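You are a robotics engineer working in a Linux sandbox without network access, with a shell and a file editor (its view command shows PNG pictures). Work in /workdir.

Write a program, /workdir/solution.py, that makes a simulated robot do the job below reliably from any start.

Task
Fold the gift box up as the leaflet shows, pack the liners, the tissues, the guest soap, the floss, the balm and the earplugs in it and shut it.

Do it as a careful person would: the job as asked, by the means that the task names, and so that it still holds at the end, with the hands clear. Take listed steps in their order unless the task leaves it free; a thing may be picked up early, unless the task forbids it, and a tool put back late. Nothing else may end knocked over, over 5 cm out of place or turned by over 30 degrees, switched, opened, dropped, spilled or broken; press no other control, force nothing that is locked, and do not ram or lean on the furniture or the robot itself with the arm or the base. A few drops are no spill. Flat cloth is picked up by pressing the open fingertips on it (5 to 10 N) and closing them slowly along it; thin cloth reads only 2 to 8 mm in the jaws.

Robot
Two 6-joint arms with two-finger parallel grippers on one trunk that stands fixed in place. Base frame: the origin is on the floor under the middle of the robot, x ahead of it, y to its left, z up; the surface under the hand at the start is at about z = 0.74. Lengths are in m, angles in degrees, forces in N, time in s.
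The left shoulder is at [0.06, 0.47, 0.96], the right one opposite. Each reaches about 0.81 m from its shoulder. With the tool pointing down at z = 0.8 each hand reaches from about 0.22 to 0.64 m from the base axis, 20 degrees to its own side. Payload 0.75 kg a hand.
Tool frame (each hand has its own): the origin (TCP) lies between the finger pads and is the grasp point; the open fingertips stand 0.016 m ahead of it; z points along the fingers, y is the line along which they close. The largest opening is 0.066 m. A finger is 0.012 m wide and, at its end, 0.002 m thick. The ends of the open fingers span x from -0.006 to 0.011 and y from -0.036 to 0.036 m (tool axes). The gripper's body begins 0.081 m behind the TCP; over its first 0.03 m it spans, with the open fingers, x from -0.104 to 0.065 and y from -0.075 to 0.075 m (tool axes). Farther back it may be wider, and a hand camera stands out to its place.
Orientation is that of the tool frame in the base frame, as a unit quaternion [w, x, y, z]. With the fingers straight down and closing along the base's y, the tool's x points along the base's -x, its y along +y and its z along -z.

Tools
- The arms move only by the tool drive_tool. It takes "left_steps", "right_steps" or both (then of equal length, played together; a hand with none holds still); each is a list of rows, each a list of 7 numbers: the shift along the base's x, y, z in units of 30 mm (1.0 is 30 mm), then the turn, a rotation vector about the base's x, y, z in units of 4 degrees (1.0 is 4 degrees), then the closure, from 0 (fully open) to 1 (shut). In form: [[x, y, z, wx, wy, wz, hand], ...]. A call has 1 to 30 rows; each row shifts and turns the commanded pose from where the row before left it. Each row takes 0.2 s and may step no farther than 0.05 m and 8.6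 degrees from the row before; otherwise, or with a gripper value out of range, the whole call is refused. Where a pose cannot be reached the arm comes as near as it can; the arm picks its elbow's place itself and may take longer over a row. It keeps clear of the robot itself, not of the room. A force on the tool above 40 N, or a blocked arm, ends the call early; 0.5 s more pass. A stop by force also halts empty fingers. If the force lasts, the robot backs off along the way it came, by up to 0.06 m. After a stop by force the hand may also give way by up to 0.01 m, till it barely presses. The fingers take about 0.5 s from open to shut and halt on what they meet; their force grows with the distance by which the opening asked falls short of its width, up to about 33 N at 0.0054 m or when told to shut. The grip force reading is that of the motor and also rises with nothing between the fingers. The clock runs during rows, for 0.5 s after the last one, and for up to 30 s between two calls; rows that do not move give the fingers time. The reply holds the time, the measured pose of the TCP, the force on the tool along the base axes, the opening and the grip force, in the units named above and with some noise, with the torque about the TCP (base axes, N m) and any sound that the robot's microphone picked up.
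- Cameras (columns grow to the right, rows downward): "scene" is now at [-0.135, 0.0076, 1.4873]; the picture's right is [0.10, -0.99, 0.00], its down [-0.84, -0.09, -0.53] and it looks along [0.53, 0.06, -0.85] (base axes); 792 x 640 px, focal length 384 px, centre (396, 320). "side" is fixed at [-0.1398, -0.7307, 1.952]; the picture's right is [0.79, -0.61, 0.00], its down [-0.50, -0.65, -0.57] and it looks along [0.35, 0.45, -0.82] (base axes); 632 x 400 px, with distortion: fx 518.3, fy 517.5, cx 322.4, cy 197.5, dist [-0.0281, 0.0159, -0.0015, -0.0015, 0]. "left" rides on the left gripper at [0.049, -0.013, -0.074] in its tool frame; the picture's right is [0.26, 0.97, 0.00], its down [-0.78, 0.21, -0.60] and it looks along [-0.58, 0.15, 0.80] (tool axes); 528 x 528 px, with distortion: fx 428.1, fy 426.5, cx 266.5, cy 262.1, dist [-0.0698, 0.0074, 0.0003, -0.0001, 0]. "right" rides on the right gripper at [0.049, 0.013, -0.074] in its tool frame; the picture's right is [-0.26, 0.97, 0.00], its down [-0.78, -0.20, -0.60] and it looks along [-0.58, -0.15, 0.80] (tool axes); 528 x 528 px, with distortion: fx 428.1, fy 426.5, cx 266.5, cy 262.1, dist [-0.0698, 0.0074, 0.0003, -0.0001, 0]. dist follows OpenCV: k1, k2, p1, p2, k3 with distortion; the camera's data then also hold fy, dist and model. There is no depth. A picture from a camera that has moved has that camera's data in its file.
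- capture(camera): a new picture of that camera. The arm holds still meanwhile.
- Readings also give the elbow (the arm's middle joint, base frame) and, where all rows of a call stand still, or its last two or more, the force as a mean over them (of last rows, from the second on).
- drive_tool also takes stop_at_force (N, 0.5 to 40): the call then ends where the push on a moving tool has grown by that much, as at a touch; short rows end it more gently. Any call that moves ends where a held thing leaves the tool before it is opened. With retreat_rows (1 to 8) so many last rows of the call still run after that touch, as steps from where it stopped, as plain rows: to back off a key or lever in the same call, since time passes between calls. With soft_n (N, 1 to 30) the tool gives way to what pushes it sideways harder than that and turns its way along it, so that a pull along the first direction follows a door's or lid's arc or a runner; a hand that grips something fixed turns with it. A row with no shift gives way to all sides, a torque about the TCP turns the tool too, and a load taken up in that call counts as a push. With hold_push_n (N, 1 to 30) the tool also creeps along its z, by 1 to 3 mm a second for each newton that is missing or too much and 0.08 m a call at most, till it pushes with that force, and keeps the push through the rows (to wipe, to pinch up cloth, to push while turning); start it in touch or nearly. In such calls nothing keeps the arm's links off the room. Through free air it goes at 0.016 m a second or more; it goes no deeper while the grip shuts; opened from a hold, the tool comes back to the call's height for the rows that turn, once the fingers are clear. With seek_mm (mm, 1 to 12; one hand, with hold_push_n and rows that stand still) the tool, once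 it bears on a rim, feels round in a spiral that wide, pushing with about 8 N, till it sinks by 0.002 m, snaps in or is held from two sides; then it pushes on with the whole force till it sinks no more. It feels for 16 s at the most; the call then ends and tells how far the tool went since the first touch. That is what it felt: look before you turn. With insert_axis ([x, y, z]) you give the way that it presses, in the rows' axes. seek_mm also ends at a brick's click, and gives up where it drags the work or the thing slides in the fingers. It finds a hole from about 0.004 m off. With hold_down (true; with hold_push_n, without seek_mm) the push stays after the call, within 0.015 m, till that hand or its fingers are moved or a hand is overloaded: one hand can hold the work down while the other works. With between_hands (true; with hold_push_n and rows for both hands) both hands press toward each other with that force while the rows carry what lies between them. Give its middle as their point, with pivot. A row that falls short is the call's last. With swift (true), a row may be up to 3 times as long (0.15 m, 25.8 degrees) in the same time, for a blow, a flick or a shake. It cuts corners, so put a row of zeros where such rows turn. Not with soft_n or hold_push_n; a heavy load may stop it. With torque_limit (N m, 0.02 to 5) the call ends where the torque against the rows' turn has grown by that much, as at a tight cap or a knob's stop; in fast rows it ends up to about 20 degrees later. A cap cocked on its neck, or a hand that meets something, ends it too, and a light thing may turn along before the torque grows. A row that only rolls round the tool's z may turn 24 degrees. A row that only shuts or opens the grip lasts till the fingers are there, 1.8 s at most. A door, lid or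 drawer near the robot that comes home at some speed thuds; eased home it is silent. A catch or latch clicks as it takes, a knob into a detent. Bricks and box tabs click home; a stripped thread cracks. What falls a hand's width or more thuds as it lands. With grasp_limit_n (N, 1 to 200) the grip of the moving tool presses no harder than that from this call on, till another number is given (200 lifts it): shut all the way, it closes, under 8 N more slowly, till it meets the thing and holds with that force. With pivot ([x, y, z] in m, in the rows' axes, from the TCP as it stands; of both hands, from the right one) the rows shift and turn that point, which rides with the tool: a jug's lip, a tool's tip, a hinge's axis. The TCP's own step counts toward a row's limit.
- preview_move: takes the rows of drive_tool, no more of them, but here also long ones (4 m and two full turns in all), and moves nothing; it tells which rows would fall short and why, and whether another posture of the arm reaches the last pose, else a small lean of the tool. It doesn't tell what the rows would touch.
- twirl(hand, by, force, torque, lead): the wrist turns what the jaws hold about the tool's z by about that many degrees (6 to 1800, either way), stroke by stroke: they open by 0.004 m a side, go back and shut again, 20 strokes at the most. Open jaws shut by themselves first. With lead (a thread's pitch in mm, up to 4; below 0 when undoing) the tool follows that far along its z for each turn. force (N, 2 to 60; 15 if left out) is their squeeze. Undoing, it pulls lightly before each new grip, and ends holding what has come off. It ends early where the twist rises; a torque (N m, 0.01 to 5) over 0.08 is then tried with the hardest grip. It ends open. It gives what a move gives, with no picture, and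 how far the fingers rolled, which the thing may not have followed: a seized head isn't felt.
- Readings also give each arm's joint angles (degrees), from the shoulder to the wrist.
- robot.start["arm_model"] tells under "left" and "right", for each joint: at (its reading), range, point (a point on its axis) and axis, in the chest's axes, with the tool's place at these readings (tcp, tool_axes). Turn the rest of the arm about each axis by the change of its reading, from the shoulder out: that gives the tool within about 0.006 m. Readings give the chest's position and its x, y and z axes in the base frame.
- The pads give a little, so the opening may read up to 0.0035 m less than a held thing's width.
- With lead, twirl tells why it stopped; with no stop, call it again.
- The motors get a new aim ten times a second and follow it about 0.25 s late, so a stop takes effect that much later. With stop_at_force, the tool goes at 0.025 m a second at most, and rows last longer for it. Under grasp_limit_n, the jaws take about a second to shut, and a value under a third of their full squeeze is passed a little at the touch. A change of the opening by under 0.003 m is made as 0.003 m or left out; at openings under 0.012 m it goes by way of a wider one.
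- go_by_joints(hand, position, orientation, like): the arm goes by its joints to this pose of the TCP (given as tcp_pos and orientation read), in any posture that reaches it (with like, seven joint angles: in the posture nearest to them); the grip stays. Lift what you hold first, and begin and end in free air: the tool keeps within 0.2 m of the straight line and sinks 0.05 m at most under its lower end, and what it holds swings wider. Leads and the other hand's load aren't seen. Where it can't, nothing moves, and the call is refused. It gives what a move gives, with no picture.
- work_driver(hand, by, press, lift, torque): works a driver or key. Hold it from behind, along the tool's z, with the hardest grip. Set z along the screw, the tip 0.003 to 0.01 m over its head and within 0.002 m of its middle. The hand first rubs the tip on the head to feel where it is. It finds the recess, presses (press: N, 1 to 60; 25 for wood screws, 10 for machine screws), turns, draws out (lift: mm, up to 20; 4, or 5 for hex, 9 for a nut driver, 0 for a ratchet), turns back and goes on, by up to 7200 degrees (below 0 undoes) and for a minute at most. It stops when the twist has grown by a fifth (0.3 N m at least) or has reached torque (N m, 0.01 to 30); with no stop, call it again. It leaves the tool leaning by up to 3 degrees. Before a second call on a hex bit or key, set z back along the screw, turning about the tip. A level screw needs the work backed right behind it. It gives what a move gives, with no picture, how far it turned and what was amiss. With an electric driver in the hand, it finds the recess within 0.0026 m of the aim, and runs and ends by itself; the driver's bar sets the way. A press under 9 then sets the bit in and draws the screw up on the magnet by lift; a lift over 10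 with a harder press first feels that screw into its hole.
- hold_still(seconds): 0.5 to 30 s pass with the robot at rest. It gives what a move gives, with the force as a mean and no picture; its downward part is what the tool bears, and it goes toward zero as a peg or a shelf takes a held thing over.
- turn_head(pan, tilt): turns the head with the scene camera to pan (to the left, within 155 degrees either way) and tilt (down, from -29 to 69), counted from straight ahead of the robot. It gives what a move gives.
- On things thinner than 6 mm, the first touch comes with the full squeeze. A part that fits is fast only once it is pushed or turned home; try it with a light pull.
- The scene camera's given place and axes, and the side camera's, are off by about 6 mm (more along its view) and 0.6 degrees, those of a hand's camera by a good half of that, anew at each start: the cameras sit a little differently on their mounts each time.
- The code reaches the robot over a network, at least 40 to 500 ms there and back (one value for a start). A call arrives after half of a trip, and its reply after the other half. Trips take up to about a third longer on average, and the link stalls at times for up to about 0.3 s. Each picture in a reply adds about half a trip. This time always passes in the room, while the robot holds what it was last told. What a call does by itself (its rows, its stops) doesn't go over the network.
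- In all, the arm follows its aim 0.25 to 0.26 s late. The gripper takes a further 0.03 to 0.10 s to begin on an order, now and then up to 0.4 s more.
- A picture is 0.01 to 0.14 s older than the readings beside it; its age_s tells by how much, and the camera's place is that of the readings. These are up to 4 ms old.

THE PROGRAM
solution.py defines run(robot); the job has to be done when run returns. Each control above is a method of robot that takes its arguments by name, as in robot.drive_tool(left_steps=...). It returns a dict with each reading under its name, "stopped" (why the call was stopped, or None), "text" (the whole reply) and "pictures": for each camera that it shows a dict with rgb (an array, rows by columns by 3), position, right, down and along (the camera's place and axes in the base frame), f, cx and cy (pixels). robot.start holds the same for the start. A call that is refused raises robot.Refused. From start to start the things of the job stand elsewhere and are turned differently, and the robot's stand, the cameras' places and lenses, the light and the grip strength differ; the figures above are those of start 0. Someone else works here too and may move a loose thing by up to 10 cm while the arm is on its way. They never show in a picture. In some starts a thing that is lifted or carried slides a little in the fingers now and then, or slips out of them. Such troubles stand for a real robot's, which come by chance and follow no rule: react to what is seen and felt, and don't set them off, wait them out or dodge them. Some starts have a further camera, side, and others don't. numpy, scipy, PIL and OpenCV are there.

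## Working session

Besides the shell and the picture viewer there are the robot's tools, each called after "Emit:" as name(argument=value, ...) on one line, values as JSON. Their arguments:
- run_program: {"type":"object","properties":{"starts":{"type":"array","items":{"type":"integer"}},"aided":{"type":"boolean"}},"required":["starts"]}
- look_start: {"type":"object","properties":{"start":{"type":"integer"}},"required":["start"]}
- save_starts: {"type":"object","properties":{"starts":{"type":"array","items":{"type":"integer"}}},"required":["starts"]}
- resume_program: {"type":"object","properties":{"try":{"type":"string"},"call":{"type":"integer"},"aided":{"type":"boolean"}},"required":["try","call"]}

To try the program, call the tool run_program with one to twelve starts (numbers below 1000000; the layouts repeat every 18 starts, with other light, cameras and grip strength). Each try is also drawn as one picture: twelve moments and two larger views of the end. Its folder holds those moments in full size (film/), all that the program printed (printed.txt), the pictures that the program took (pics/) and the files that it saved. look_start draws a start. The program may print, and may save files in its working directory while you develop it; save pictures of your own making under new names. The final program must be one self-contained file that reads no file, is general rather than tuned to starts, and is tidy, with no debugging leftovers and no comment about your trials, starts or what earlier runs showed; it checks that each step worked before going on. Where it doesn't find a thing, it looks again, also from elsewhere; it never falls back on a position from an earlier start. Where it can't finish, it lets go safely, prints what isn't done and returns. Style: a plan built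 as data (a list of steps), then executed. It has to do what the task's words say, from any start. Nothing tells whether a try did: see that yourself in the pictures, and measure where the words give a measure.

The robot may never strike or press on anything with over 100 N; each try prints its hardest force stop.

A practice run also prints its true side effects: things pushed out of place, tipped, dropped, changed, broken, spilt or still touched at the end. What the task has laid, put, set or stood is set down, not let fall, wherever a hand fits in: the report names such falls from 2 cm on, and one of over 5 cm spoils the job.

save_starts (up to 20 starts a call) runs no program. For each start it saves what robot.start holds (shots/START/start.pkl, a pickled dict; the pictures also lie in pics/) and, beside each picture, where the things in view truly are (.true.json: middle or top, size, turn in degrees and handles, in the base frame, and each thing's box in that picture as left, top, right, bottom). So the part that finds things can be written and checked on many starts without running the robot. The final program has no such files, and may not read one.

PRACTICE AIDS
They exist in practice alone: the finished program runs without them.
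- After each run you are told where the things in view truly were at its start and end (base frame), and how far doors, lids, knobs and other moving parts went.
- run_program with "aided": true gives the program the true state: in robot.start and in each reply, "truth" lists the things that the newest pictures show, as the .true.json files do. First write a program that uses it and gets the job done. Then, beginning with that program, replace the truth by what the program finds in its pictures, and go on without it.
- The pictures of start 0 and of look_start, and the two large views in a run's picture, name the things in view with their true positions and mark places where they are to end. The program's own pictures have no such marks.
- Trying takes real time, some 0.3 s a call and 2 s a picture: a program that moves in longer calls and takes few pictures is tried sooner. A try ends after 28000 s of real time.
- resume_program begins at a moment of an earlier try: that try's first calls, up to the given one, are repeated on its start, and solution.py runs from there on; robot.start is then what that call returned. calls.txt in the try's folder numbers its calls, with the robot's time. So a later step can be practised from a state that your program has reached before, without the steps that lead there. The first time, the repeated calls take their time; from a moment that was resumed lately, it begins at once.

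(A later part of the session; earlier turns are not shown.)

```bash
cd /workdir && cat src/f_ways.py src/i_plan.py
```

```text
# ------------------------------------------------------- the ways of the hands
# A way is a list of aims. Card springs back, so each crease is bent well past where it is to stay.

SIDE_WIDTH = 50.5 * MM
SIGN = {1: '+', -1: '-'}


def through(at, keys, counts):
    """The aims along straight stretches between rows of key values, so many to each stretch."""
    keys = np.array(keys, float)
    return [at(*(a + k / count * (b - a))) for a, b, count in zip(keys, keys[1:], counts) for k in range(1, count + 1)]


def pry_ways(box, push, peak=48):
    """The ways to press a finger's pad against the far side's edge as it lies flat, and to flick the side up by it."""
    crease = Crease(box, 'side+')

    def at(angle, beyond=0.0, radial=0.0, down=0.0):
        force = -radial * crease.radial(angle) + min(angle / 10, 2.5) * crease.tangent(angle) - down * UP
        R = hand_axes(box.pose.R[:, 0], crease.out * (10 - 0.2 * angle))
        return fingertip_at(crease.outside(angle, SIDE_WIDTH + beyond), R, 1, 0.064, force)

    start, last = at(0, 9 * MM), at(20, 10 * MM)
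    touch = [start.shifted(UP * 0.03), (start.shifted(UP * 0.01), 0.02), (at(0, 9 * MM, down=4), 0.004), (at(0, 0, 3, 4), 0.003), at(0, 0, push, 4)]
    flick = ([at(0, 0, push, 4)] * 2 + [at(angle, 0, push) for angle in span(0, peak, 6)]
             + [at(peak, 0, push), at(peak - 8, 0, push), at(peak - 16, 0, 5), at(peak - 22, 0, 1), last, last.shifted(UP * 0.04)])
    return touch, flick


def side_way(box, s, peak=147):
    """Takes a side by its raised edge, bends it over as far as it goes, and keeps it pressed there for a while."""
    name = 'side' + SIGN[s]
    crease, first = Crease(box, name, -0.01), box.folds[name]

    def at(angle, share=1.0):
        R = hand_axes(box.pose.R[:, 0], crease.out * np.interp(angle, [40, 90], [2, 12]))
        if angle < 80:
            point = crease.outside(angle, SIDE_WIDTH) - 11 * MM * UP
            point[2] = max(point[2], TABLE + MM)
        else:
            point = crease.outside(angle, SIDE_WIDTH - 10 * MM)
        force = np.interp(angle, [0, 90], [2, 4.5]) * crease.tangent(angle) - np.interp(angle, [30, 70], [4, 0]) * crease.radial(angle)
        return fingertip_at(point, R, s, np.interp(angle, [70, 125], [0.055, 0.02]), force * share)

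    start, last = at(first, 0).shifted(crease.out * 0.012), at(70, 0)
    return ([start.shifted(UP * 0.04), (start, 0.01), (at(first), 0.004)] + [at(angle) for angle in span(first, peak, 7)]
            + [at(peak, share=4)] * 58 + [at(peak)] + [at(angle, 0) for angle in span(peak, 70, 9)] + [last.shifted(UP * 0.05)])


def ear_way(box, arm, end, s, peak=135):
    """Takes an ear's far end between the fingers, low down, and turns it past square."""
    name = end + ' ear' + SIGN[s]
    crease, first = Crease(box, name, s * 0.111), box.folds[name]
    sense = np.sign(crease.axis @ UP)
    finger = 1 if name == 'front ear-' else sense       # the one that keeps the wrist within its range
    lean = [0, 13, 13, 0] if finger != sense else [0] * 4       # keeps the depth camera off the other hand

    def at(angle, back=0.0, force=0.0):
        skew = np.interp(angle, [-3, 60, 140], [-3, 60, utmost]) - angle
        R = hand_axes(-finger * crease.tangent(angle + skew) * [1, 1, 0]) @ rot_y(-np.interp(angle, [0, 25, 70, 105], lean))
        point = crease.outside(angle, 0.046) - (back + abs(np.sin(np.radians(skew))) * TIP_WIDTH / 2) * crease.tangent(angle)
        return fingertip_at(point, R, finger, 0.013 + 2 * back + 0.0003 * max(skew, 0), force * crease.tangent(angle))

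    for utmost in range(118, 90, -3):
        if arm.follows([at(peak)]):
            break
    start, last = at(first, (9 - 0.1 * min(first, 0)) * MM).shifted(0.03 * sense * crease.axis * [1, 1, 0]), at(65, 9 * MM)
    return ([start.shifted(UP * 0.045), (start, 0.012)]
            + [at(angle, force=np.interp(angle, [0, 140], [0.5, 2])) for angle in span(first, peak, 8)] + [at(peak, force=2)]
            + [at(angle) for angle in span(peak, 85, 14)] + [last, last.shifted(UP * 0.055)])


def squeeze_way(box, end, s, first=50):
    """Sweeps a folded ear on with one finger and squeezes it flat against its side."""
    outboard = s * box.pose.R[:, 0]
    R = hand_axes(box.pose.R[:, 0] * (1 if end == 'front' else -1))

    def at(angle, back=0.0, force=0.0):
        crease = Crease(box.changed({'side' + SIGN[s]: np.interp(angle, [70, 150], [84, 95])}), end + ' ear' + SIGN[s], s * 0.131)
        ahead = crease.tangent(angle)
        pad = crease.outside(angle, 0.039) - ahead * (back + np.abs(ahead @ R) @ [9 * MM, 4 * MM, 0]) + outboard * 4 * MM
        gap = (crease.origin - pad) @ outboard + np.interp(angle, [105, 135], [22, 3]) * MM
        return fingertip_at(pad, R, -np.sign(R[:, 1] @ outboard), max(gap, 0.013), force * ahead * abs(ahead @ R[:, 0]))

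    start, last = at(first, 5 * MM), at(85, 5 * MM)
    return ([start.shifted(UP * 0.035), (start, 0.012)] + [at(angle, force=3) for angle in span(first, 165, 9)]
            + [at(175).opened(0)] * 7 + [at(angle) for angle in span(160, 95, 13)] + [last, last.shifted(UP * 0.05)])


def side_grip(box, arm, s, along, lean):
    """The aim, with open fingers, at which they would close on an upright side; the wrist leans toward the front."""
    frame = box.changed({'side' + SIGN[s]: 89}).frames()['side' + SIGN[s]]
    R = hand_axes(box.pose.R[:, 0] * -arm.side, box.pose.R[:, 1] * lean)
    return fingertip_at(frame([s * 0.126, along, CARD / 2]), R, gap=0.04)


def tilt_ways(box, name, grip, peak):
    """From a grip on the far side, tips the floor up about the crease of a panel that the other hand keeps flat.
    The first way ends where the crease is slack again, the second lays the box down."""
    crease, own = Crease(box, name), Crease(box, 'side+')
    give = 0.6 * crease.axis @ own.axis     # where both creases run alike, the far one spares the wrist some of the turn

    def at(angle, force=0.0):
        pose = about(crease.origin, crease.axis, -angle) @ about(own.origin, own.axis, give * angle) @ grip.pose
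        return Aim(pose, 0.0, force * (turn(crease.axis, -angle) @ UP))

    return ([grip.shifted(UP * 0.05), (grip, 0.015)] + [at(0)] * 4 + [at(angle, min(angle / 10, 2)) for angle in span(0, peak, 5)]
            + [at(peak, 2)] * 9 + [at(angle) for angle in span(peak, peak / 2, 6)],
            [at(angle) for angle in span(peak / 2, 0, 5)] + [grip] * 3 + [grip.shifted(UP * 0.07)])


def curl_way(box):
    """With one fingertip on the front wall and the other finger under the inner wall's edge, rolls the wall top far over."""
    front, rim = box.folds['front'], box.folds['rim'] + box.folds['inner']
    forward = box.pose.R[:, 1]

    def at(front, rim, slope, wider, raised, force):
        frames = box.changed({'front': front, 'rim': rim, 'inner': 0}).frames()
        point = frames['front']([-0.01, 0.117, CARD + raised * MM])
        R = hand_axes(forward, forward * (90 - slope))
        gap = (frames['inner']([0, 0.1823, 0]) - point) @ R[:, 1] + wider * MM
        return fingertip_at(point, R, -1, min(gap, OPENING), -UP * force)

    slope = max(63, front + rim + 25)
    keys = [[front, rim, slope, 12, 6, 0], [front, rim, slope, 0, 0, 3], [front - 8, 85, 134, 0, 0, 7], [15, 131, 146, 0, 0, 5]]
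    start, last = at(*keys[0]), at(front - 8, 72, 105, 22, 5, 0)
    return ([start.backed(0.03), (start, 0.015)] + through(at, keys, (2, 12, 7)) + [at(*keys[-1])] * 8
            + [at(front - 8, 85, 125, 4, 0, 2), last, last.shifted(UP * 0.07)])


def lock_ways(box):
    """Leans the curled inner wall over with one finger, stands the front wall up with the other, and presses the
    inner wall down over the ears till the hand stands astride the two walls."""
    across, forward = box.pose.R[:, 0], box.pose.R[:, 1]

    def at(front, rim, inner, radius, wider, inward, down):
        state = box.changed({'front': front, 'rim': rim, 'inner': inner})
        point = Crease(state, 'inner').outside(inner, radius * MM)
        lean = np.interp(front + rim + inner, [75, 140, 147, 185, 230, 270], [44, 51, 50, 17, 6, 0])
        R = hand_axes(forward, forward * lean - across * np.interp(lean, [0, 25], [23, 8]))
        wall = Crease(state, 'front')
        normal = -wall.tangent(front)
        gap = (wall.outside(front, 0) - point) @ normal / (R[:, 1] @ normal) + wider * MM
        rise = UP - 0.33 * forward      # the outer finger keeps above a plane that rises over the tray
        gap = min(gap, (rise @ (point - box.pose.p) + 0.022) / -(rise @ R[:, 1]))
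        return fingertip_at(point, R, -1, np.clip(gap, 0, OPENING), -inward * forward - down * UP)

    front = box.folds['front']
    leaned = max(44, front + 15)
    keys = [[front, box.folds['rim'], box.folds['inner'], 24, 30, 0, 0], [leaned, 139 - leaned, 3, 35, 14, 1, 1], [leaned + 2, 137 - leaned, 3, 34, 0, 1, 1],
            [64, 80, 2, 35, 0, 3, 0], [83, 64, 0, 38, 0, 2, 0], [88, 84, 8, 39, 3, 0, 4], [89, 88, 20, 40, 5, 0, 12]]
    start = at(*keys[0]).shifted(forward * 0.012)
    way = through(at, keys, (8, 3, 4, 3, 4, 3))
    down = [at(90, 95, inner, 42, 4, 0, np.interp(inner, [35, 62], [15, 7])).opened(0.026) for inner in span(22, 62, 5)]
    return [start.shifted(UP * 0.03), (start, 0.015)] + way[:8], way[8:], down + [astride_aim(box, 0.029).pushing(-UP * 6).opened(0.026)] * 3


def astride_aim(box, gap, roll=0.0):
    """The aim with one fingertip at the foot of the front wall and the other on the floor before the inner wall."""
    R = turn(box.pose.R[:, 0], -roll) @ hand_axes(box.pose.R[:, 1], -box.pose.R[:, 0] * 23)
    return fingertip_at(box.pose([0, 0.078, CARD + MM]), R, 1, gap, -UP * 2)


def front_grip(box):
    """The aim, with open fingers, at which they would close on the double wall."""
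    return fingertip_at(box.pose([0, 0.072, 0.028]), hand_axes(box.pose.R[:, 1], -box.pose.R[:, 0] * 20), gap=0.032)


def flap_aim(box, gap=0.0, pull=0.0, depth=18):
    """The aim that has the flap's edge straight between the fingers."""
    frame = box.frames()['flap']
    R = np.array([np.cross(frame.R[:, 2], frame.R[:, 1]), frame.R[:, 2], frame.R[:, 1]]).T
    return Aim(Pose(frame([0, -0.3123 + depth * MM, CARD / 2]) - R @ (FINGERTIP * [1, 0, 1]), R), gap, -pull * R[:, 2])


def raise_ways(box, grip, tip=20, peak=101):
    """One hand, at its grip on a side, tips the box forward; the other takes the flap, which has come off the table,
    and swings the back wall up by it. The ways to tip, to take, and of both hands while it swings."""
    first = box.folds['back'] - 3

    def tipped(angle):
        return about(box.pose([0, HALF_DEPTH, 0]), box.pose.R[:, 0], -angle)

    def at(angle, back, pull=0.0, press=0.0):
        return flap_aim(Box(tipped(angle) @ box.pose, {**box.folds, 'back': back}), pull=pull, depth=22)

    def held(angle, back=0.0, pull=0.0, press=0.0):
        return Aim(tipped(angle) @ grip.pose, 0.0, -UP * press - at(angle, back, pull).push)

    start, last = at(tip - 2, first).opened(OPENING), at(0, 50).opened(0.05)
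    keys = [[tip - 2, first, 0, 0], [tip - 2, first, 6, 0], [0, 28, 6, 5], [0, 42, 2, 8], [0, peak, 2, 8], [0, peak, 2, 8], [0, 50, 0, 8]]
    counts = (2, 8, 3, 9, 2, 6)
    return ([(grip, 0.015)] + [held(0)] * 4 + [held(angle) for angle in span(0, tip, 3)],
            [start.backed(0.05), (start, 0.015)] + [start.opened(0)] * 4,
            through(held, keys, counts), through(at, keys, counts) + [last] * 3 + [last.backed(0.05)])


def wing_ways(box, s, slope, peak=140):
    """Takes a wing's front corner between the fingers and rolls it over toward the lid."""
    name = 'wing' + SIGN[s]
    first = box.folds[name]

    def at(angle, slope=slope, gap=0.0):
        frame = box.sloped(slope).changed({name: angle}).frames()[name]
        along = frame.R @ rot_z(s * np.interp(angle, [50, 135], [0, 21])) @ [0, 1, 0]
        closing = -s * frame.R[:, 2]
        R = np.array([np.cross(closing, along), closing, along]).T
        return Aim(Pose(frame([s * 0.128, -0.241, CARD / 2]) - R @ [FINGERTIP[0], 0, 0.009], R), gap)

    start, last = at(first, box.slope, 0.056), at(78, gap=0.03)
    return ([start.backed(0.05), (start, 0.015)] + [start.opened(0)] * 4,
            [at(angle) for angle in span(first, peak, 7)] + [at(peak)] * 3 + [at(angle) for angle in span(peak, 78, 7)] + [last] * 3 + [last.backed(0.06)])


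def wing_squeeze_ways(box, s):
    """With one finger under the lid, sweeps a standing wing on with the other and squeezes it toward the lid."""
    name = 'wing' + SIGN[s]
    crease, lid = Crease(box, name, -0.227), box.frames()['lid'].R
    R = np.array([s * lid[:, 0], -s * lid[:, 2], lid[:, 1]]).T

    def at(inward, height, below, force):
        pad = crease.origin - crease.out * inward * MM + crease.inward * height * MM
        gap = (height + below) * MM + CARD / 2
        return Aim(Pose(pad - R @ [0, -s * gap / 2, FINGERTIP[2]], R), gap, -crease.out * force)

    first = -21 - 41 * np.cos(np.radians(box.folds[name]))
    keys = [[first, 24, 24, 0], [2, 25, 23, 2], [5, 25, 4, 3], [5, 25, 4, 3], [35, 20, 2, 4], [35, 12, 0, 2]]
    start, last = at(*keys[0]), at(-15, 30, 15, 0)
    return [start.backed(0.05), (start, 0.015)], through(at, keys, (4, 2, 3, 7, 2)) + [at(*keys[-1])] * 10 + [at(22, 27, 3, 0), last, last.backed(0.06)]


def flap_ways(box, slope=20, peak=140):
    """Takes the flap between the fingers and swings it over."""
    def at(angle, gap=0.0):
        return flap_aim(box.sloped(slope).changed({'flap': angle}), gap)

    start, last = flap_aim(box, 0.05), at(peak / 2, 0.04)
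    return ([start.backed(0.05), (start, 0.015)] + [start.opened(0)] * 4,
            [at(angle) for angle in span(box.folds['flap'], peak, 6)] + [at(peak)] * 6
            + [at(angle) for angle in span(peak, peak / 2, 6)] + [last] * 3 + [last.backed(0.05)])


def corner_aim(box, slope, flap, wider, skew=None, push=(0, 0, 0)):
    """The aim that has one fingertip on the lid and the other on the flap, astride the crease between them."""
    frames = box.sloped(slope).changed({'flap': flap}).frames()
    rear, front = frames['lid']([0, -0.2395, 0]), frames['flap']([0, -0.2975, 0])
    across = box.pose.R[:, 0]
    closing = unit(front - rear) if skew is None else turn(across, -skew) @ -frames['lid'].R[:, 1]
    R = turn(closing, -np.interp(slope, [60, 150], [0, 22])) @ np.array([-across, closing, -np.cross(across, closing)]).T
    gap = np.clip(np.linalg.norm(front - rear) + wider * MM, 0, OPENING)
    return Aim(Pose(rear - R @ [FINGERTIP[0], -gap / 2, FINGERTIP[2]], R), gap, push)


def shut_ways(box):
    """Lifts the lid, pinches the flap far in, lowers the lid with the flap behind the front wall, and lets the flap go."""
    first, flap, forward = box.slope, box.folds['flap'], box.pose.R[:, 1]

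    def at(*shape, **options):
        return corner_aim(box, *shape, **options)

    start = at(first - 3, flap, 40, 100 - first)
    lift = ([start.backed(0.05), (start, 0.015)]
            + [at(slope, flap, 40, np.interp(slope, [first, 78], [100 - first, flap / 2 - 1])) for slope in span(first, 78, 4)])
    pinch = ([at(78, flap, 8), at(78, flap, 0)] + [at(np.interp(angle, [flap, 130], [78, 88]), angle, -2) for angle in span(flap, 130, 8)]
             + [at(slope, 130, -2, push=forward * 2) for slope in span(88, 100, 4)])
    lower = [at(slope, 130, -2, push=forward) for slope in span(100, 170, 4)]
    keys = ((171, 125, -2), (171, 112, 0), (172, 98, 2, 35), (174, 96, 10, 12), (177, 93, 10, -3), (180, 90, 10, -10), (180, 90, 10, -10))
    return lift, pinch, lower, [at(*key, push=-UP * 3) for key in keys]


# ----------------------------------------------------------------- the plan

Step = namedtuple('Step', 'words action arguments done needs', defaults=[()])


def folded(name, low, high=115):
    return lambda job: low <= job.box.folds[name] <= high


def is_doubled(job):
    return job.box.folds['front'] > 83 and job.box.folds['rim'] + job.box.folds['inner'] > 160


def is_shut(job):
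    return all(folded(*crease)(job) for crease in (('back', 84, 96), ('lid', 85, 98), ('wing+', 70), ('wing-', 70)))


def make_plan():
    ends = ((1, 'far'), (-1, 'near'))
    plan = [Step('find the box and the tray', Job.survey, (), lambda job: job.box is not None)]
    for (s, end), action in zip(ends, (Job.pry_side, Job.raise_side)):
        lift = Step(f'lift the {end} side off the table', action, (), folded('side' + SIGN[s], 6))
        plan += [lift, Step(f'fold the {end} side up', Job.fold_side, (s,), folded('side' + SIGN[s], 78), [lift])]
    plan += [Step(f'fold the {end} {wall} ear in', Job.fold_ear, (wall, s), folded(f'{wall} ear' + SIGN[s], 80, 125))
             for s, end in ends[::-1] for wall in ('back', 'front')]
    curl = Step('fold the wall top over', Job.curl_top, (), folded('rim', 35, 125))
    double = Step('stand the front wall up and turn the inner wall down', Job.double_front, (), is_doubled, [curl])
    plan += [Step('bend the front wall up', Job.raise_front, (), folded('front', 17)), curl, double,
             Step('press the inner wall down till its tabs click', Job.press_tabs, (), lambda job: job.locked, [double]),
             Step('bend the back wall up', Job.raise_back, (), lambda job: job.box.slope > 22)]
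    plan += [Step(f'fold the {end} wing in', Job.fold_wing, (s,), folded('wing' + SIGN[s], 86.5)) for s, end in ends]
    plan += [Step('fold the flap in', Job.fold_flap, (), folded('flap', 62))]
    packing = [Step(f'pack the {name}', Job.pack, (name,), lambda job, name=name: name in job.packed) for name in GOODS]
    return plan + packing + [Step('shut the lid', Job.shut, (), is_shut, packing)]


def carry_out(job, step):
    """Works at a step till it is seen to be done, first making good what it needs. Tells whether it is done."""
    for attempt in range(TRIES):
        if step.done(job):
            return True
        if not all(carry_out(job, need) for need in step.needs):
            return False
        job.attempt = attempt
        try:
            step.action(job, *step.arguments)
        except (Trouble, job.robot.Refused) as trouble:
            print(f'{step.words}: {trouble}')
            if not job.recover():
                return False
    return step.done(job)


def run(robot):
    job, plan = Job(robot), make_plan()
    for number, step in enumerate(plan):
        if not carry_out(job, step):
            print('Not done: ' + '; '.join(left.words for left in plan[number:]))
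            return
    print('The box is folded, packed and shut.')
```

```bash
cd /workdir && cat src/x_dev.py probe.py exp.py mk.sh; cat src/b_arms.py
```

```text
# ---- development harness
import pickle, os, time, sys
np.set_printoptions(precision=1, suppress=True, linewidth=200)
_log = None
def log(*a):
    global _log
    _log = _log or open('log.txt', 'w')
    _log.write(' '.join(map(str, a)) + '\n'); _log.flush()

class Counting:
    def __init__(self, robot, n=0):
        self.robot, self.n, self.start, self.Refused, self.truth = robot, n, robot.start, robot.Refused, None
    def __getattr__(self, name):
        def call(**k):
            r = getattr(self.robot, name)(**k); self.n += 1
            if 'truth' in r: self.truth = r['truth']
            odd = [l for l in r.get('text', '').splitlines() if not re.match(r'(clock|left|right|chest|head pan|stops so far)', l)]
            big = ['%s%s' % (k[0], np.round(r[k + '_wrist_force']).astype(int)) for k in ('left', 'right') if np.linalg.norm(r.get(k + '_wrist_force', 0)) > 33]
            if big and name == 'drive_tool': log('   F#%d' % self.n, *big)
            if odd and name != 'capture': log('   #%d %s:' % (self.n, name), ' | '.join(odd)[:300])
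            return r
        return call

def unplain(o):
    if isinstance(o, tuple) and len(o) and isinstance(o[0], str) and o[0] == 'Pose': return Pose(o[1], o[2])
    if isinstance(o, tuple) and len(o) and isinstance(o[0], str) and o[0] == 'Box': return Box(unplain(o[1]), o[2])
    if isinstance(o, tuple) and len(o) and isinstance(o[0], str) and o[0] == 'Aim': return Aim(unplain(o[1]), o[2], o[3])
    if isinstance(o, dict): return {k: unplain(v) for k, v in o.items()}
    return o

SHORT = {'front wall': 'front', 'wall top': 'rim', 'inner wall': 'inner', 'back wall': 'back', 'lid': 'lid', 'lid flap': 'flap'}
for _w, _s in (('left', '+'), ('right', '-')):
    SHORT.update({_w + ' side': 'side' + _s, _w + ' front ear': 'front ear' + _s, _w + ' back ear': 'back ear' + _s, _w + ' lid wing': 'wing' + _s})

def tip(arm, finger=0):
    return arm.pose([FINGERTIP[0], finger * arm.gap / 2, FINGERTIP[2]])

def box_from_truth(T, box):
    folds = {SHORT[n[9:]]: t['now'] for n, t in T.items() if 'now' in t}
    new = box.changed(folds); b = T.get('gift box')
    if b:
        pts = [(SHORT[n[9:]], np.array(t['centre'])) for n, t in T.items() if 'now' in t]
        fr = Box(Pose(), new.folds).frames()
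        def mid(n): o = PANELS[n][3]; return fr[n]((o.min(0) + o.max(0)) / 2)
        pts = [(mid(n), c) for n, c in pts if n in ('front', 'back', 'lid', 'flap', 'side+', 'side-', 'rim')] + [(np.zeros(3), np.array(b['centre']))] * 2
        y0 = wrap(b['yaw'] + 180)
        x = least_squares(lambda v: np.r_[np.concatenate([(on_table(*v)(m) - c)[:2] / MM for m, c in pts]), v[2] - y0], [*b['centre'][:2], y0], loss='soft_l1').x
        new.pose = on_table(*x)
    return new, folds

def good_from_truth(t):
    return Pose((*t['centre'][:2], t['foot_top_z'][0]), rot_z(t['yaw'] - (0 if t['name'] == 'floss' else 90)))

def clearance(a, b):
    A, B = hand_points(a), hand_points(b)
    C = np.vstack([A, B]); C2 = C[(C[:, 1] > -.25) & (C[:, 1] < .05)]
    return round(cKDTree(A).query(B, distance_upper_bound=.1)[0].clip(0, .1).min() / MM), round(deck_clearance(C) / MM), round((.54 + .577 * (C2[:, 2] - TABLE) - C2[:, 0]).min(initial=.1) / MM)

def plain(o):
    if isinstance(o, Pose): return ('Pose', o.p, o.R)
    if isinstance(o, Aim): return ('Aim', plain(o.pose), o.gap, o.push)
    if isinstance(o, Box): return ('Box', plain(o.pose), o.folds)
    if isinstance(o, dict): return {k: plain(v) for k, v in o.items()}
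    return o

def show_folds(f): return ' '.join('%s %.0f' % (k.replace('front ear', 'fe').replace('back ear', 'be'), v) for k, v in f.items() if abs(v) > 0.5)

class Watching:
    """Logs clearances, stops and records pictures."""
    check = True
    def move(self, ways, **o):
        if self.check:
            n = max(len(w) for w in ways.values()); cs = []; prev = None
            for i in range(n):
                g = lambda arm: aim_of(ways[arm][min(i, len(ways[arm]) - 1)]) if arm in ways else arm.aim
                now = (g(self.left), g(self.right)); prev = prev or (self.left.aim, self.right.aim)
                k = int(max(a.pose.gap(b.pose)[0] for a, b in zip(prev, now)) / .05) + 1
                cs.append(np.min([clearance(*[a.toward(b, (m + 1) / k) for a, b in zip(prev, now)]) for m in range(k)], 0)); prev = now
            cs = np.array(cs)
            if cs[:, 0].min() < 22 or cs.min() < 8: log('   CLOSE hands/deck', cs.min(0), 'at', cs.argmin(0), 'of', n, 'in', self.where())
            for arm, w in ways.items():
                bad = [i for i, a in enumerate(w) if not arm.reaches(aim_of(a).pose)]
                if bad: log('   UNREACHABLE', arm.name, bad, 'of', len(w), 'in', self.where())
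        self.body.move(ways, **o)
    def where(self):
        import traceback
        return '/'.join(f.name for f in traceback.extract_stack()[-6:-2] if f.name not in ('run', 'carry_out', '<module>', 'dev_run'))

class DevJob(Watching, Job):
    check = False
    offset = Pose()
    def __init__(self, robot):
        Job.__init__(self, Counting(robot)); self.T = {}; self.shots = []
    def picture(self, arm=None):
        p = Job.picture(self, arm); self.T.update({t['name']: t for t in self.robot.truth or []}); self.shots.append(p); return p
    def record(self, kind, pictures, **more):
        pics = [dict(png=cv2.imencode('.png', p.rgb.astype(np.uint8))[1].tobytes(), pose=plain(p.pose), arm=p.arm and p.arm.name, focal=p.focal, grey=p.grey, centre=p.centre, dist=p.dist) for p in pictures]
        goods = {n: (self.offset @ good_from_truth(self.T[n])) for n in GOODS if n in self.T}
        pickle.dump(dict(kind=kind, pics=pics, goods=plain(goods), T=dict(self.T), tray=plain(self.tray), hands={a.name: plain(Aim(a.pose, a.gap)) for a in (self.left, self.right)}, **plain(more)), open('see_%03d.pkl' % self.robot.n, 'wb'))
    def survey(self):
        Job.survey(self)
        if self.T:
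            true, _ = box_from_truth(self.T, self.box); self.offset = self.box.pose @ true.pose.inverse()
            log('surveyed', self.box.pose.p[:2] / MM, round(yaw_of(self.box.pose), 1), 'off', (self.box.pose.p - true.pose.p)[:2] / MM, round(yaw_of(self.offset), 1), 'tray', self.tray.p[:2] / MM, round(yaw_of(self.tray)), '\n  ', self.left.errors, '\n  ', self.right.errors, 'scene', to_vector(self.scene_error.R), self.scene_error.p / MM)
        self.record('survey', self.shots[-1:], true=self.box)
    def truth_now(self):
        true, folds = box_from_truth(self.T, self.box); true.pose = self.offset @ true.pose
        return true, folds
    def see(self, expected=None):
        self.T = {}; self.shots = []; Job.see(self, expected)
    def make_out(self, pictures, expected):
        prior = self.box; t = time.process_time(); fit = Job.make_out(self, pictures, expected); t = time.process_time() - t
        b = fit.box; true, fresh = box_from_truth(self.T, b); true.pose = self.offset @ true.pose if 'gift box' in self.T else b.pose
        for p in pictures: p.pose = p.believed
        self.record('box', pictures, prior=prior, expected=expected, true=true, fresh=list(fresh), fit=b, locked=self.locked)
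        short = lambda n: n.replace('front ear', 'fe').replace('back ear', 'be')
        miss = (b.pose.p - true.pose.p)[:2] / MM
        log('  see #%d t%.0f q%.2f%s' % (self.robot.n, self.body.reply['clock'], fit.share, ' %.0fs' % t * (t > 2.5)), '%.0f,%.0f,%.0f' % (*b.pose.p[:2] / MM, yaw_of(b.pose)), ('OFF%s' % miss) * int(np.abs(miss).max() > 2.5),
            *['%s %.0f%s' % (short(n), v, '(%.0f!)' % fresh[n] if n in fresh and abs(fresh[n] - v) > 3.5 else '') for n, v in b.folds.items()
              if (n in expected and len(expected) < 8) or abs(v - prior.folds[n]) > 4 or abs(fresh.get(n, v) - v) > 5])
        return fit
    def find_goods(self, wanted):
        self.shots = []
        try: Job.find_goods(self, wanted)
        finally:
            self.record('goods', self.shots[-2:], true=self.box, found=self.goods)
            bad = ['%s%s' % (n, np.round((p.p - (self.offset @ good_from_truth(self.T[n])).p)[:2] / MM)) for n, p in self.goods.items() if n in self.T and p.gap(self.offset @ good_from_truth(self.T[n]))[0] > .005]
            log('  goods #%d t%.0f in %d' % (self.robot.n, self.body.reply['clock'], len(self.packed)), *['MISSING ' + n for n in GOODS if n not in self.goods], *bad,
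                *([np.round(self.box.pose.inverse()(self.goods[wanted].p)[:2] / MM)] if wanted in self.packed and wanted in self.goods else []))
    def moved_since(self, name):
        motion = Job.moved_since(self, name); self.record('hover', self.shots[-1:], name=name, true=self.box)
        if not motion: log('  NOT AT HOVER', name)
        return motion
    def note(self, tag, cams=(None,), only=(), arms='lr'):
        L, R = self.left, self.right; self.T = {}
        for c in cams: self.picture(c)
        b, f = self.truth_now()
        I = lambda v: np.round(v).astype(int)
        log('    ', tag, '#%d' % self.robot.n, *['%s e%s F%s g%.0f/%.0f' % (a.name[0], I((a.pose.p - a.aim.pose.p) / MM), I(a.force), a.gap / MM, a.aim.gap / MM) for a in (L, R) if a.name[0] in arms], '|', I((b.pose.p - self.box.pose.p)[:2] / MM), round(yaw_of(b.pose) - yaw_of(self.box.pose)), show_folds({n: v for n, v in f.items() if not only or n in only}), '\n')
        return b
    def save(self, name):
        S = dict(n=self.robot.n, clicks=self.body.clicks, arms={k: dict(a.__dict__) for k, a in self.body.arms.items()}, job={k: getattr(self, k) for k in ('box', 'tray', 'scene_error', 'goods', 'offset', 'greys', 'packed')})
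        pickle.dump(plain(S), open('%s.state' % name, 'wb'))

def resume(robot, path, kind=DevJob):
    S = unplain(pickle.load(open('/workdir/runs/' + path + '.state', 'rb')))
    j = kind(robot); j.robot.n = S['n']; j.body.clicks = S.get('clicks', 2 * S['job'].pop('locked', 0)); j.__dict__.update(S['job'])
    for k, a in j.body.arms.items(): a.__dict__.update(S['arms'][k])
    return j

def dev_run(job, first=0, last=99):
    global print
    print = log
    for i, step in list(enumerate(make_plan()))[first:last]:
        log('== %d %s (#%d)' % (i, step.words, job.robot.n)); job.save('s%02d' % i)
        if not carry_out(job, step._replace(action=getattr(type(job), step.action.__name__))): log(' GAVE UP'); job.save('end'); return
    job.save('s%02d' % (i + 1)); log('END #%d' % job.robot.n)

def revive(robot, run, state, see):
    """State from a step's start, brought up to date with the robot as it stands."""
    j = resume(robot, run + '/' + state); j.body.take(robot.start); j.robot.n = see
    j.box = unplain(pickle.load(open('/workdir/runs/%s/see_%03d.pkl' % (run, see), 'rb'))['fit'])
    for a in j.body.arms.values(): a.sure = False; a.told = a.forward(a.joints); j.body.start_afresh(a); a.aim.gap = OPENING
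    j.lift(j.left, j.right)
    return j
class Probe(DevJob):
    fine = False
    def brief(self, tag, only, arm, extra=''):
        self.T = {}; self.picture(); b, f = self.truth_now(); I = lambda v: np.round(v).astype(int)
        log('    ~%s #%d e%s F%s g%.0f' % (tag, self.robot.n, I((arm.pose.p - arm.aim.pose.p) / MM), I(arm.force), arm.gap / MM), I((b.pose.p - self.box.pose.p)[:2] / MM), round(yaw_of(b.pose) - yaw_of(self.box.pose)),
            show_folds({n: f[n] for n in only if n in f}), extra)
    def move(self, ways, **o):
        where = self.where(); n = max(map(len, ways.values())); LOCK = ('front', 'rim', 'inner', 'front ear+', 'front ear-')
        if self.fine and (where.endswith('double_front/work/against') or where.endswith('double_front') and n > 20):
            cuts = (0, 4, 6, 8, 10) if n < 20 else (0, 3, 7, 10, 14, 17, 99)
            for a, b in zip(cuts, cuts[1:]):
                DevJob.move(self, {arm: way[a:b] or way[-1:] for arm, way in ways.items()}, **o); self.brief('k%d' % b, LOCK, self.left)
            return
        DevJob.move(self, ways, **o)
        if where.endswith('double_front') and n > 20 or where.endswith('double_front/work/against') or where.endswith('press_tabs/press'): self.brief('lock', LOCK, self.left)
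        if where.endswith('squeeze_walls') and 'grasp_limit_n' in o: log('    g%.1f' % (self.left.gap / MM))
        if where.endswith('shut') and self.right in ways: log('    e%.0f g%.0f' % (np.linalg.norm(self.right.pose.p - self.right.aim.pose.p) / MM, self.right.gap / MM))
class Probe(DevJob):
    fine = False
    def brief(self, tag, only, arm, extra=''):
        self.T = {}; self.picture(); b, f = self.truth_now(); I = lambda v: np.round(v).astype(int)
        log('    ~%s #%d e%s F%s g%.0f' % (tag, self.robot.n, I((arm.pose.p - arm.aim.pose.p) / MM), I(arm.force), arm.gap / MM), I((b.pose.p - self.box.pose.p)[:2] / MM), round(yaw_of(b.pose) - yaw_of(self.box.pose)),
            show_folds({n: f[n] for n in only if n in f}), extra)
    def move(self, ways, **o):
        where = self.where(); n = max(map(len, ways.values())); LOCK = ('front', 'rim', 'inner', 'front ear+', 'front ear-')
        if self.fine and (where.endswith('double_front/work/against') or where.endswith('double_front') and n > 20):
            cuts = (0, 4, 6, 8, 10) if n < 20 else (0, 3, 7, 10, 14, 17, 99)
            for a, b in zip(cuts, cuts[1:]):
                DevJob.move(self, {arm: way[a:b] or way[-1:] for arm, way in ways.items()}, **o); self.brief('k%d' % b, LOCK, self.left)
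            return
        DevJob.move(self, ways, **o)
        if where.endswith('double_front') and n > 20 or where.endswith('double_front/work/against') or where.endswith('press_tabs/press'): self.brief('lock', LOCK, self.left)
        if where.endswith('squeeze_walls') and 'grasp_limit_n' in o: log('    g%.1f' % (self.left.gap / MM))
        if where.endswith('shut') and self.right in ways: log('    e%.0f g%.0f' % (np.linalg.norm(self.right.pose.p - self.right.aim.pose.p) / MM, self.right.gap / MM))
class P2(Probe):
    def b(self, tag):
        self.T = {}; self.picture(); b, f = self.truth_now(); arm = self.left; I = lambda v: np.round(v).astype(int)
        w = self.T.get('gift box')
        log('  ~%s #%d e%s F%s g%.1f' % (tag, self.robot.n, I((arm.pose.p - arm.aim.pose.p) / MM), I(arm.force), arm.gap / MM), I((b.pose.p - self.box.pose.p)[:2] / MM), *['%s %.1f' % (n, f[n]) for n in ('front', 'rim', 'inner', 'front ear+', 'front ear-') if n in f], 'sum %.1f' % (f['front'] + f['rim'] + f['inner']), 'z', w and w['centre'][2], 'clicks', self.body.clicks)
    def squeeze_walls(self):
        arm = self.left
        for stage in range(8):
            gap = arm.gap
            if stage:
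                self.move({arm: [arm.aim.opened(gap + 0.003)] * 2 + [astride_aim(self.box, gap + 0.003)] * 2})
                self.b('open')
            rolls = np.linspace(0, 8 if gap > 0.02 else 4, 5)
            DevJob.move(self, {arm: [astride_aim(self.box, max(gap - 0.003 * k, 0.009), roll).opened(0) for k, roll in enumerate(rolls)]}, grasp_limit_n=200)
            self.b('shut')
            if arm.gap < 0.0095: break
        for roll in (0, -4, -8):
            if self.body.clicks: return
            DevJob.move(self, {arm: [astride_aim(self.box, 0.009, roll).opened(0)] * 3}); self.b('roll%d' % roll)
        for limit in (20, 12, 6):
            if self.body.clicks: return
            DevJob.move(self, {arm: [astride_aim(self.box, 0.009, 0).opened(0)] * 4}, grasp_limit_n=limit); self.b('limit%d' % limit)
def run(robot):
    j = revive(robot, '105_start45', 's11', 208); j.__class__ = P2
    j.double_front(); j.b('end')
#!/bin/bash
cd /workdir; cat src/[a-w]*_*.py src/x_dev.py $1 > solution.py; python3 -c "import solution"

# -------------------------------------------------------------------- arms

UPPER_ARM = np.array([0.0596, 0.0, 0.3])
FOREARM, WRIST_TO_TCP = 0.3, 0.1998
JOINT_RANGE = np.array([[-175, 175], [-104, 70], [2, 178], [-175, 175], [-105, 126], [-175, 175]])
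SAG = np.array([0.0, 0.21, 0.09, 1.1, 0.9, 0.0])           # degrees per N m of gravity load
FRICTION = np.array([0.19, 0.38, 0.42, 0.22, 0.28, 0.2])   # dead band in degrees, unloaded
FRICTION_PER_LOAD = np.array([0.0, 0.12, 0.0, 0.0, 0.0, 0.0])
FLEX = np.array([0.0, 0.0, 0.0, 0.25, 0.3, 0.0])           # unread bending, degrees per N m
YIELD = np.array([0.37, 0.22, 0.12, 0.65, 0.5, 1.0])       # degrees per N m that the hand exerts
OPENING = 0.066
FINGERTIP = np.array([2.6, 33.1, 16.5]) * MM               # middle of an open finger's end


class Aim:
    """What a hand is to do: its pose, the gap of its fingers, and the force with which it pushes."""

    def __init__(self, pose, gap, push=(0, 0, 0)):
        self.pose, self.gap, self.push = pose, gap, np.array(push, float)

    def toward(self, other, share):
        return Aim(self.pose.toward(other.pose, share), other.gap, self.push + share * (other.push - self.push))

    def shifted(self, by):
        return Aim(self.pose.shifted(by), self.gap, self.push)

    def backed(self, distance):
        return self.shifted(-distance * self.pose.R[:, 2])

    def pushing(self, push):
        return Aim(self.pose, self.gap, push)

    def opened(self, gap):
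        return Aim(self.pose, gap, self.push)

    def rows_to(self, other, step, swing):
        distance, angle = self.pose.gap(other.pose)
        return max(1, int(np.ceil(max(distance / step, angle / swing, np.linalg.norm(other.push - self.push) / 4) - 1e-6)))


class Arm:
    """One arm's kinematics, the errors of its readings, and what it was last told."""

    def __init__(self, name):
        self.name = name
        self.side = s = 1 if name == 'left' else -1
        self.shoulder = np.array([0.06, 0.47 * s, 0.96])
        axes = [[0.2558 * s, 0.9667, 0], [-0.7755, 0.2052 * s, -0.597], [-0.5771, 0.1526 * s, 0.8023]]
        self.drawn_mount = Pose((0.0485, -0.0129 * s, -0.0741), Rotation.from_matrix(np.transpose(axes)).as_matrix())
        self.errors = np.zeros(17)      # joint offsets; camera turn and shift; base shift and tilt (degrees, mm)
        self.joints = np.zeros(6)       # as last read
        self.told = Pose()              # the commanded pose, in the robot's own terms
        self.sure = False               # whether that pose is known exactly
        self.aim = Aim(Pose(), OPENING)
        self.meant = np.zeros(6)        # joint angles that the last command was to bring about
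        self.drift = np.zeros(6)        # the way each joint last moved
        self.gap = OPENING
        self.force = np.zeros(3)

    def chain(self, q):
        """Points on the joints' axes, the axes, and the tool's pose."""
        s = self.side
        R = rot_z(-s * q[0])
        axes = [np.array([0, 0, -s]), R[:, 1], R[:, 1]]
        R = R @ rot_y(q[1])
        elbow = self.shoulder + R @ UPPER_ARM
        R = R @ rot_y(q[2])
        wrist = elbow + FOREARM * R[:, 2]
        axes.append(-s * R[:, 2])
        R = R @ rot_z(-s * q[3])
        axes.append(R[:, 1])
        R = R @ rot_y(q[4]) @ rot_z(-s * q[5])
        axes.append(-s * R[:, 2])
        points = np.array([self.shoulder, self.shoulder, elbow, wrist, wrist, wrist])
        return points, np.array(axes), Pose(wrist + WRIST_TO_TCP * R[:, 2], R)

    def forward(self, q):
        return self.chain(q)[2]

    def inverse(self, pose):
        """Elbow-up joint angles for a pose; one out of reach gives the arm stretched as far as keeps its elbow up."""
        s = self.side
        w = pose.p - WRIST_TO_TCP * pose.R[:, 2] - self.shoulder
        a, b = np.linalg.norm(UPPER_ARM), FOREARM
        d = min(np.linalg.norm(w), a + b - 0.004)
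        heading = np.degrees(np.arctan2(w[1], w[0]))
        upper = np.arctan2(np.hypot(w[0], w[1]), w[2]) - np.arccos((a * a + d * d - b * b) / (2 * a * d))
        fore = np.degrees(upper + np.pi - np.arccos((a * a + b * b - d * d) / (2 * a * b)))
        lift = np.degrees(upper - np.arctan2(UPPER_ARM[0], UPPER_ARM[2]))
        M = (rot_z(heading) @ rot_y(fore)).T @ pose.R
        roll = np.degrees(np.arctan2(M[1, 2], M[0, 2]))
        bend = np.degrees(np.arccos(np.clip(M[2, 2], -1, 1)))
        spin = np.degrees(np.arctan2(M[2, 1], -M[2, 0]))
        return np.array([-s * heading, lift, fore - lift, -s * roll, bend, -s * spin])

    def slack(self, pose):
        """How much farther the arm could stretch at this pose."""
        wrist = pose.p - WRIST_TO_TCP * pose.R[:, 2]
        return np.linalg.norm(UPPER_ARM) + FOREARM - np.linalg.norm(wrist - self.shoulder)

    def loads(self, q):
        """Gravity's torque on each joint."""
        points, axes, tool = self.chain(q)
        shoulder, elbow, wrist = points[1], points[2], points[3]
        places = np.array([0.3 * shoulder + 0.7 * elbow, 0.65 * elbow + 0.35 * wrist, 0.15 * elbow + 0.85 * wrist,
                           wrist + 0.05 * tool.R[:, 2], wrist + 0.115 * tool.R[:, 2]])
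        weights = 9.81 * np.array([0.79, 0.32, 0.41, 0.115, 0.55])
        torques = np.zeros(6)
        for j in range(1, 6):
            lever = weights[j - 1:] @ (places[j - 1:] - points[j])
            torques[j] = axes[j][1] * lever[0] - axes[j][0] * lever[1]
        return torques

    def true_pose(self, q, errors=None):
        errors = self.errors if errors is None else errors
        return self.base(errors) @ self.forward(q + errors[:6] + FLEX * self.loads(q))

    def base(self, errors):
        return Pose(self.shoulder + errors[12:15] * MM, from_vector([*errors[15:], 0])) @ Pose(-self.shoulder)

    def mount(self, errors=None):
        errors = self.errors if errors is None else errors
        return Pose(self.drawn_mount.p + errors[9:12] * MM, from_vector(errors[6:9]) @ self.drawn_mount.R)

    def joints_for(self, pose):
        """The readings at which the tool truly has this pose."""
        q = self.inverse(self.base(self.errors).inverse() @ pose)
        return q - self.errors[:6] - FLEX * self.loads(q)

    def reaches(self, pose, margin=2.0):
        q = self.joints_for(pose)
        inside = np.all(q > JOINT_RANGE[:, 0] + margin) and np.all(q < JOINT_RANGE[:, 1] - margin)
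        return bool(inside and self.slack(pose) > 0.004 and q[4] > 5)

    def follows(self, aims):
        """Whether the arm can go through these aims without turning its wrist over."""
        rolls = [self.joints_for(aim.pose)[5] for aim in aims]
        return all(self.reaches(aim.pose) for aim in aims) and np.abs(np.diff(rolls)).max(initial=0) < 90

    @property
    def pose(self):
        return self.true_pose(self.joints)

    def command_for(self, aim):
        """The command that brings an aim about against sag, friction and the arm's give."""
        q = self.joints_for(aim.pose)
        moves = np.abs(q - self.meant) > 0.03
        self.drift = np.where(moves, np.sign(q - self.meant), self.drift)
        self.meant = np.where(moves, q, self.meant)
        load = self.loads(q)
        points, axes, tool = self.chain(q)
        effort = np.cross(axes, tool(FINGERTIP * [1, 0, 1]) - points) @ aim.push
        return self.forward(q + self.drift * (FRICTION + FRICTION_PER_LOAD * np.abs(load)) - SAG * load + YIELD * effort)

    def way_to(self, aim, height):
        """A way through free air to a place over an aim, with the TCP no lower than a height."""
        start, end = [Aim(Pose([*a.pose.p[:2], max(a.pose.p[2], height)], a.pose.R), a.gap) for a in (self.aim, aim)]
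        first, last = self.joints_for(start.pose), self.joints_for(end.pose)
        shares = np.linspace(0, 1, int(np.abs(last - first)[3:].max() > 70) * 4 + 2)[1:-1]
        between = [Aim(Pose(start.toward(end, share).pose.p, self.true_pose(first + share * (last - first)).R), end.gap) for share in shares]
        return [start] * int(start.pose.p[2] > self.aim.pose.p[2] + MM) + between + [end]

    def read(self, reply):
        w, x, y, z = reply[self.name + '_orientation']
        pose = Pose(reply[self.name + '_tcp_pos'], Rotation.from_quat([x, y, z, w]).as_matrix())
        self.joints = self.refined(np.delete(np.array(reply[self.name + '_joint angles'], float), 2), pose)
        self.gap = reply[self.name + '_finger_gap']
        self.force = np.array(reply[self.name + '_wrist_force'], float)

    def refined(self, q, pose):
        """Joint angles near q that give the tool's reading, which has more digits than theirs."""
        for _ in range(2):
            points, axes, tool = self.chain(q)
            jacobian = np.vstack([np.cross(axes, tool.p - points).T * np.pi / 180 / MM, axes.T * 2])
            miss = np.r_[(pose.p - tool.p) / MM, to_vector(pose.R @ tool.R.T) * 2]
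            q = q + np.linalg.solve(jacobian.T @ jacobian + 0.01 * np.eye(6), jacobian.T @ miss)
        return q


class Body:
    """Moves both arms through true poses."""

    def __init__(self, robot):
        self.robot = robot
        self.arms = {name: Arm(name) for name in ('left', 'right')}
        self.left, self.right = self.arms['left'], self.arms['right']
        self.reply, self.clicks = None, 0
        self.take(robot.start)

    def take(self, reply):
        self.reply = reply
        self.clicks += reply.get('text', '').count('click')
        for arm in self.arms.values():
            arm.read(reply)
        return reply

    def send_to(self, arm, pose):
        """A move by the joints, after which the commanded pose is known exactly."""
        x, y, z, w = Rotation.from_matrix(pose.R).as_quat()
        self.take(self.robot.go_by_joints(hand=arm.name, position=[float(v) for v in pose.p],
                                          orientation=[float(v) for v in (w, x, y, z)]))
        arm.told, arm.sure = pose, True
        self.start_afresh(arm)

    @staticmethod
    def start_afresh(arm):
        arm.aim, arm.meant, arm.drift = Aim(arm.pose, arm.aim.gap), arm.joints.copy(), np.zeros(6)

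    def move(self, ways, step=0.03, swing=6.5, **options):
        """Takes the hands through their aims side by side. An aim may be given as (aim, step) for its own pace."""
        stages, last = [], {arm: arm.aim for arm in ways}
        for i in range(max(len(way) for way in ways.values())):
            legs = {}
            for arm, way in ways.items():
                aim = way[i] if i < len(way) else last[arm]
                legs[arm] = (last[arm], *(aim if isinstance(aim, tuple) else (aim, step)))
            count = max(start.rows_to(end, pace, swing) for start, end, pace in legs.values())
            stages += [{arm: start.toward(end, k / count) for arm, (start, end, _) in legs.items()} for k in range(1, count + 1)]
            last = stages[-1]
        for _ in range(4):
            stages = self.play(stages, options)
            if not stages:
                return
        raise Trouble('the card keeps slipping from the fingers')

    def play(self, stages, options):
        """Drives through the stages. Gives those that are left where the fingers merely lost touch with something."""
        rows, owners = {arm: [] for arm in stages[0]}, []
        for i, stage in enumerate(stages):
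            owners += [i] * self.add_rows(rows, stage)
        for begin in range(0, len(owners), 30):
            reply = self.take(self.robot.drive_tool(**{arm.name + '_steps': rows[arm][begin:begin + 30] for arm in rows}, **options))
            why = reply['stopped'] or next((line for line in reply['text'].splitlines() if 'out of reach' in line), None)
            if why:
                for arm in self.arms.values():
                    arm.told, arm.sure = arm.forward(arm.joints), False
                row = re.search(r'row (\d+)', why)
                if not row or 'left the tool' not in why:
                    raise Trouble('an arm was stopped: ' + why)
                left = stages[owners[min(begin + int(row.group(1)) - 1, len(owners) - 1)]:]
                return [{**{arm: arm.aim for arm in self.arms.values()}, **stage} for stage in left]
        return []

    @staticmethod
    def add_rows(rows, aims):
        commands = {arm: arm.command_for(aim) for arm, aim in aims.items()}
        count = max(int(max(np.divide(arm.told.gap(command), (0.048, 8.4)))) + 1 for arm, command in commands.items())
        for arm, command in commands.items():
            shift = (command.p - arm.told.p) / 0.03 / count
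            swing = to_vector(command.R @ arm.told.R.T) / 4 / count
            closure = np.clip(1 - aims[arm].gap / OPENING, 0, 1)
            rows[arm] += [[float(v) for v in (*shift, *swing, closure)]] * count
            arm.told, arm.aim = command, aims[arm]
        return count
```

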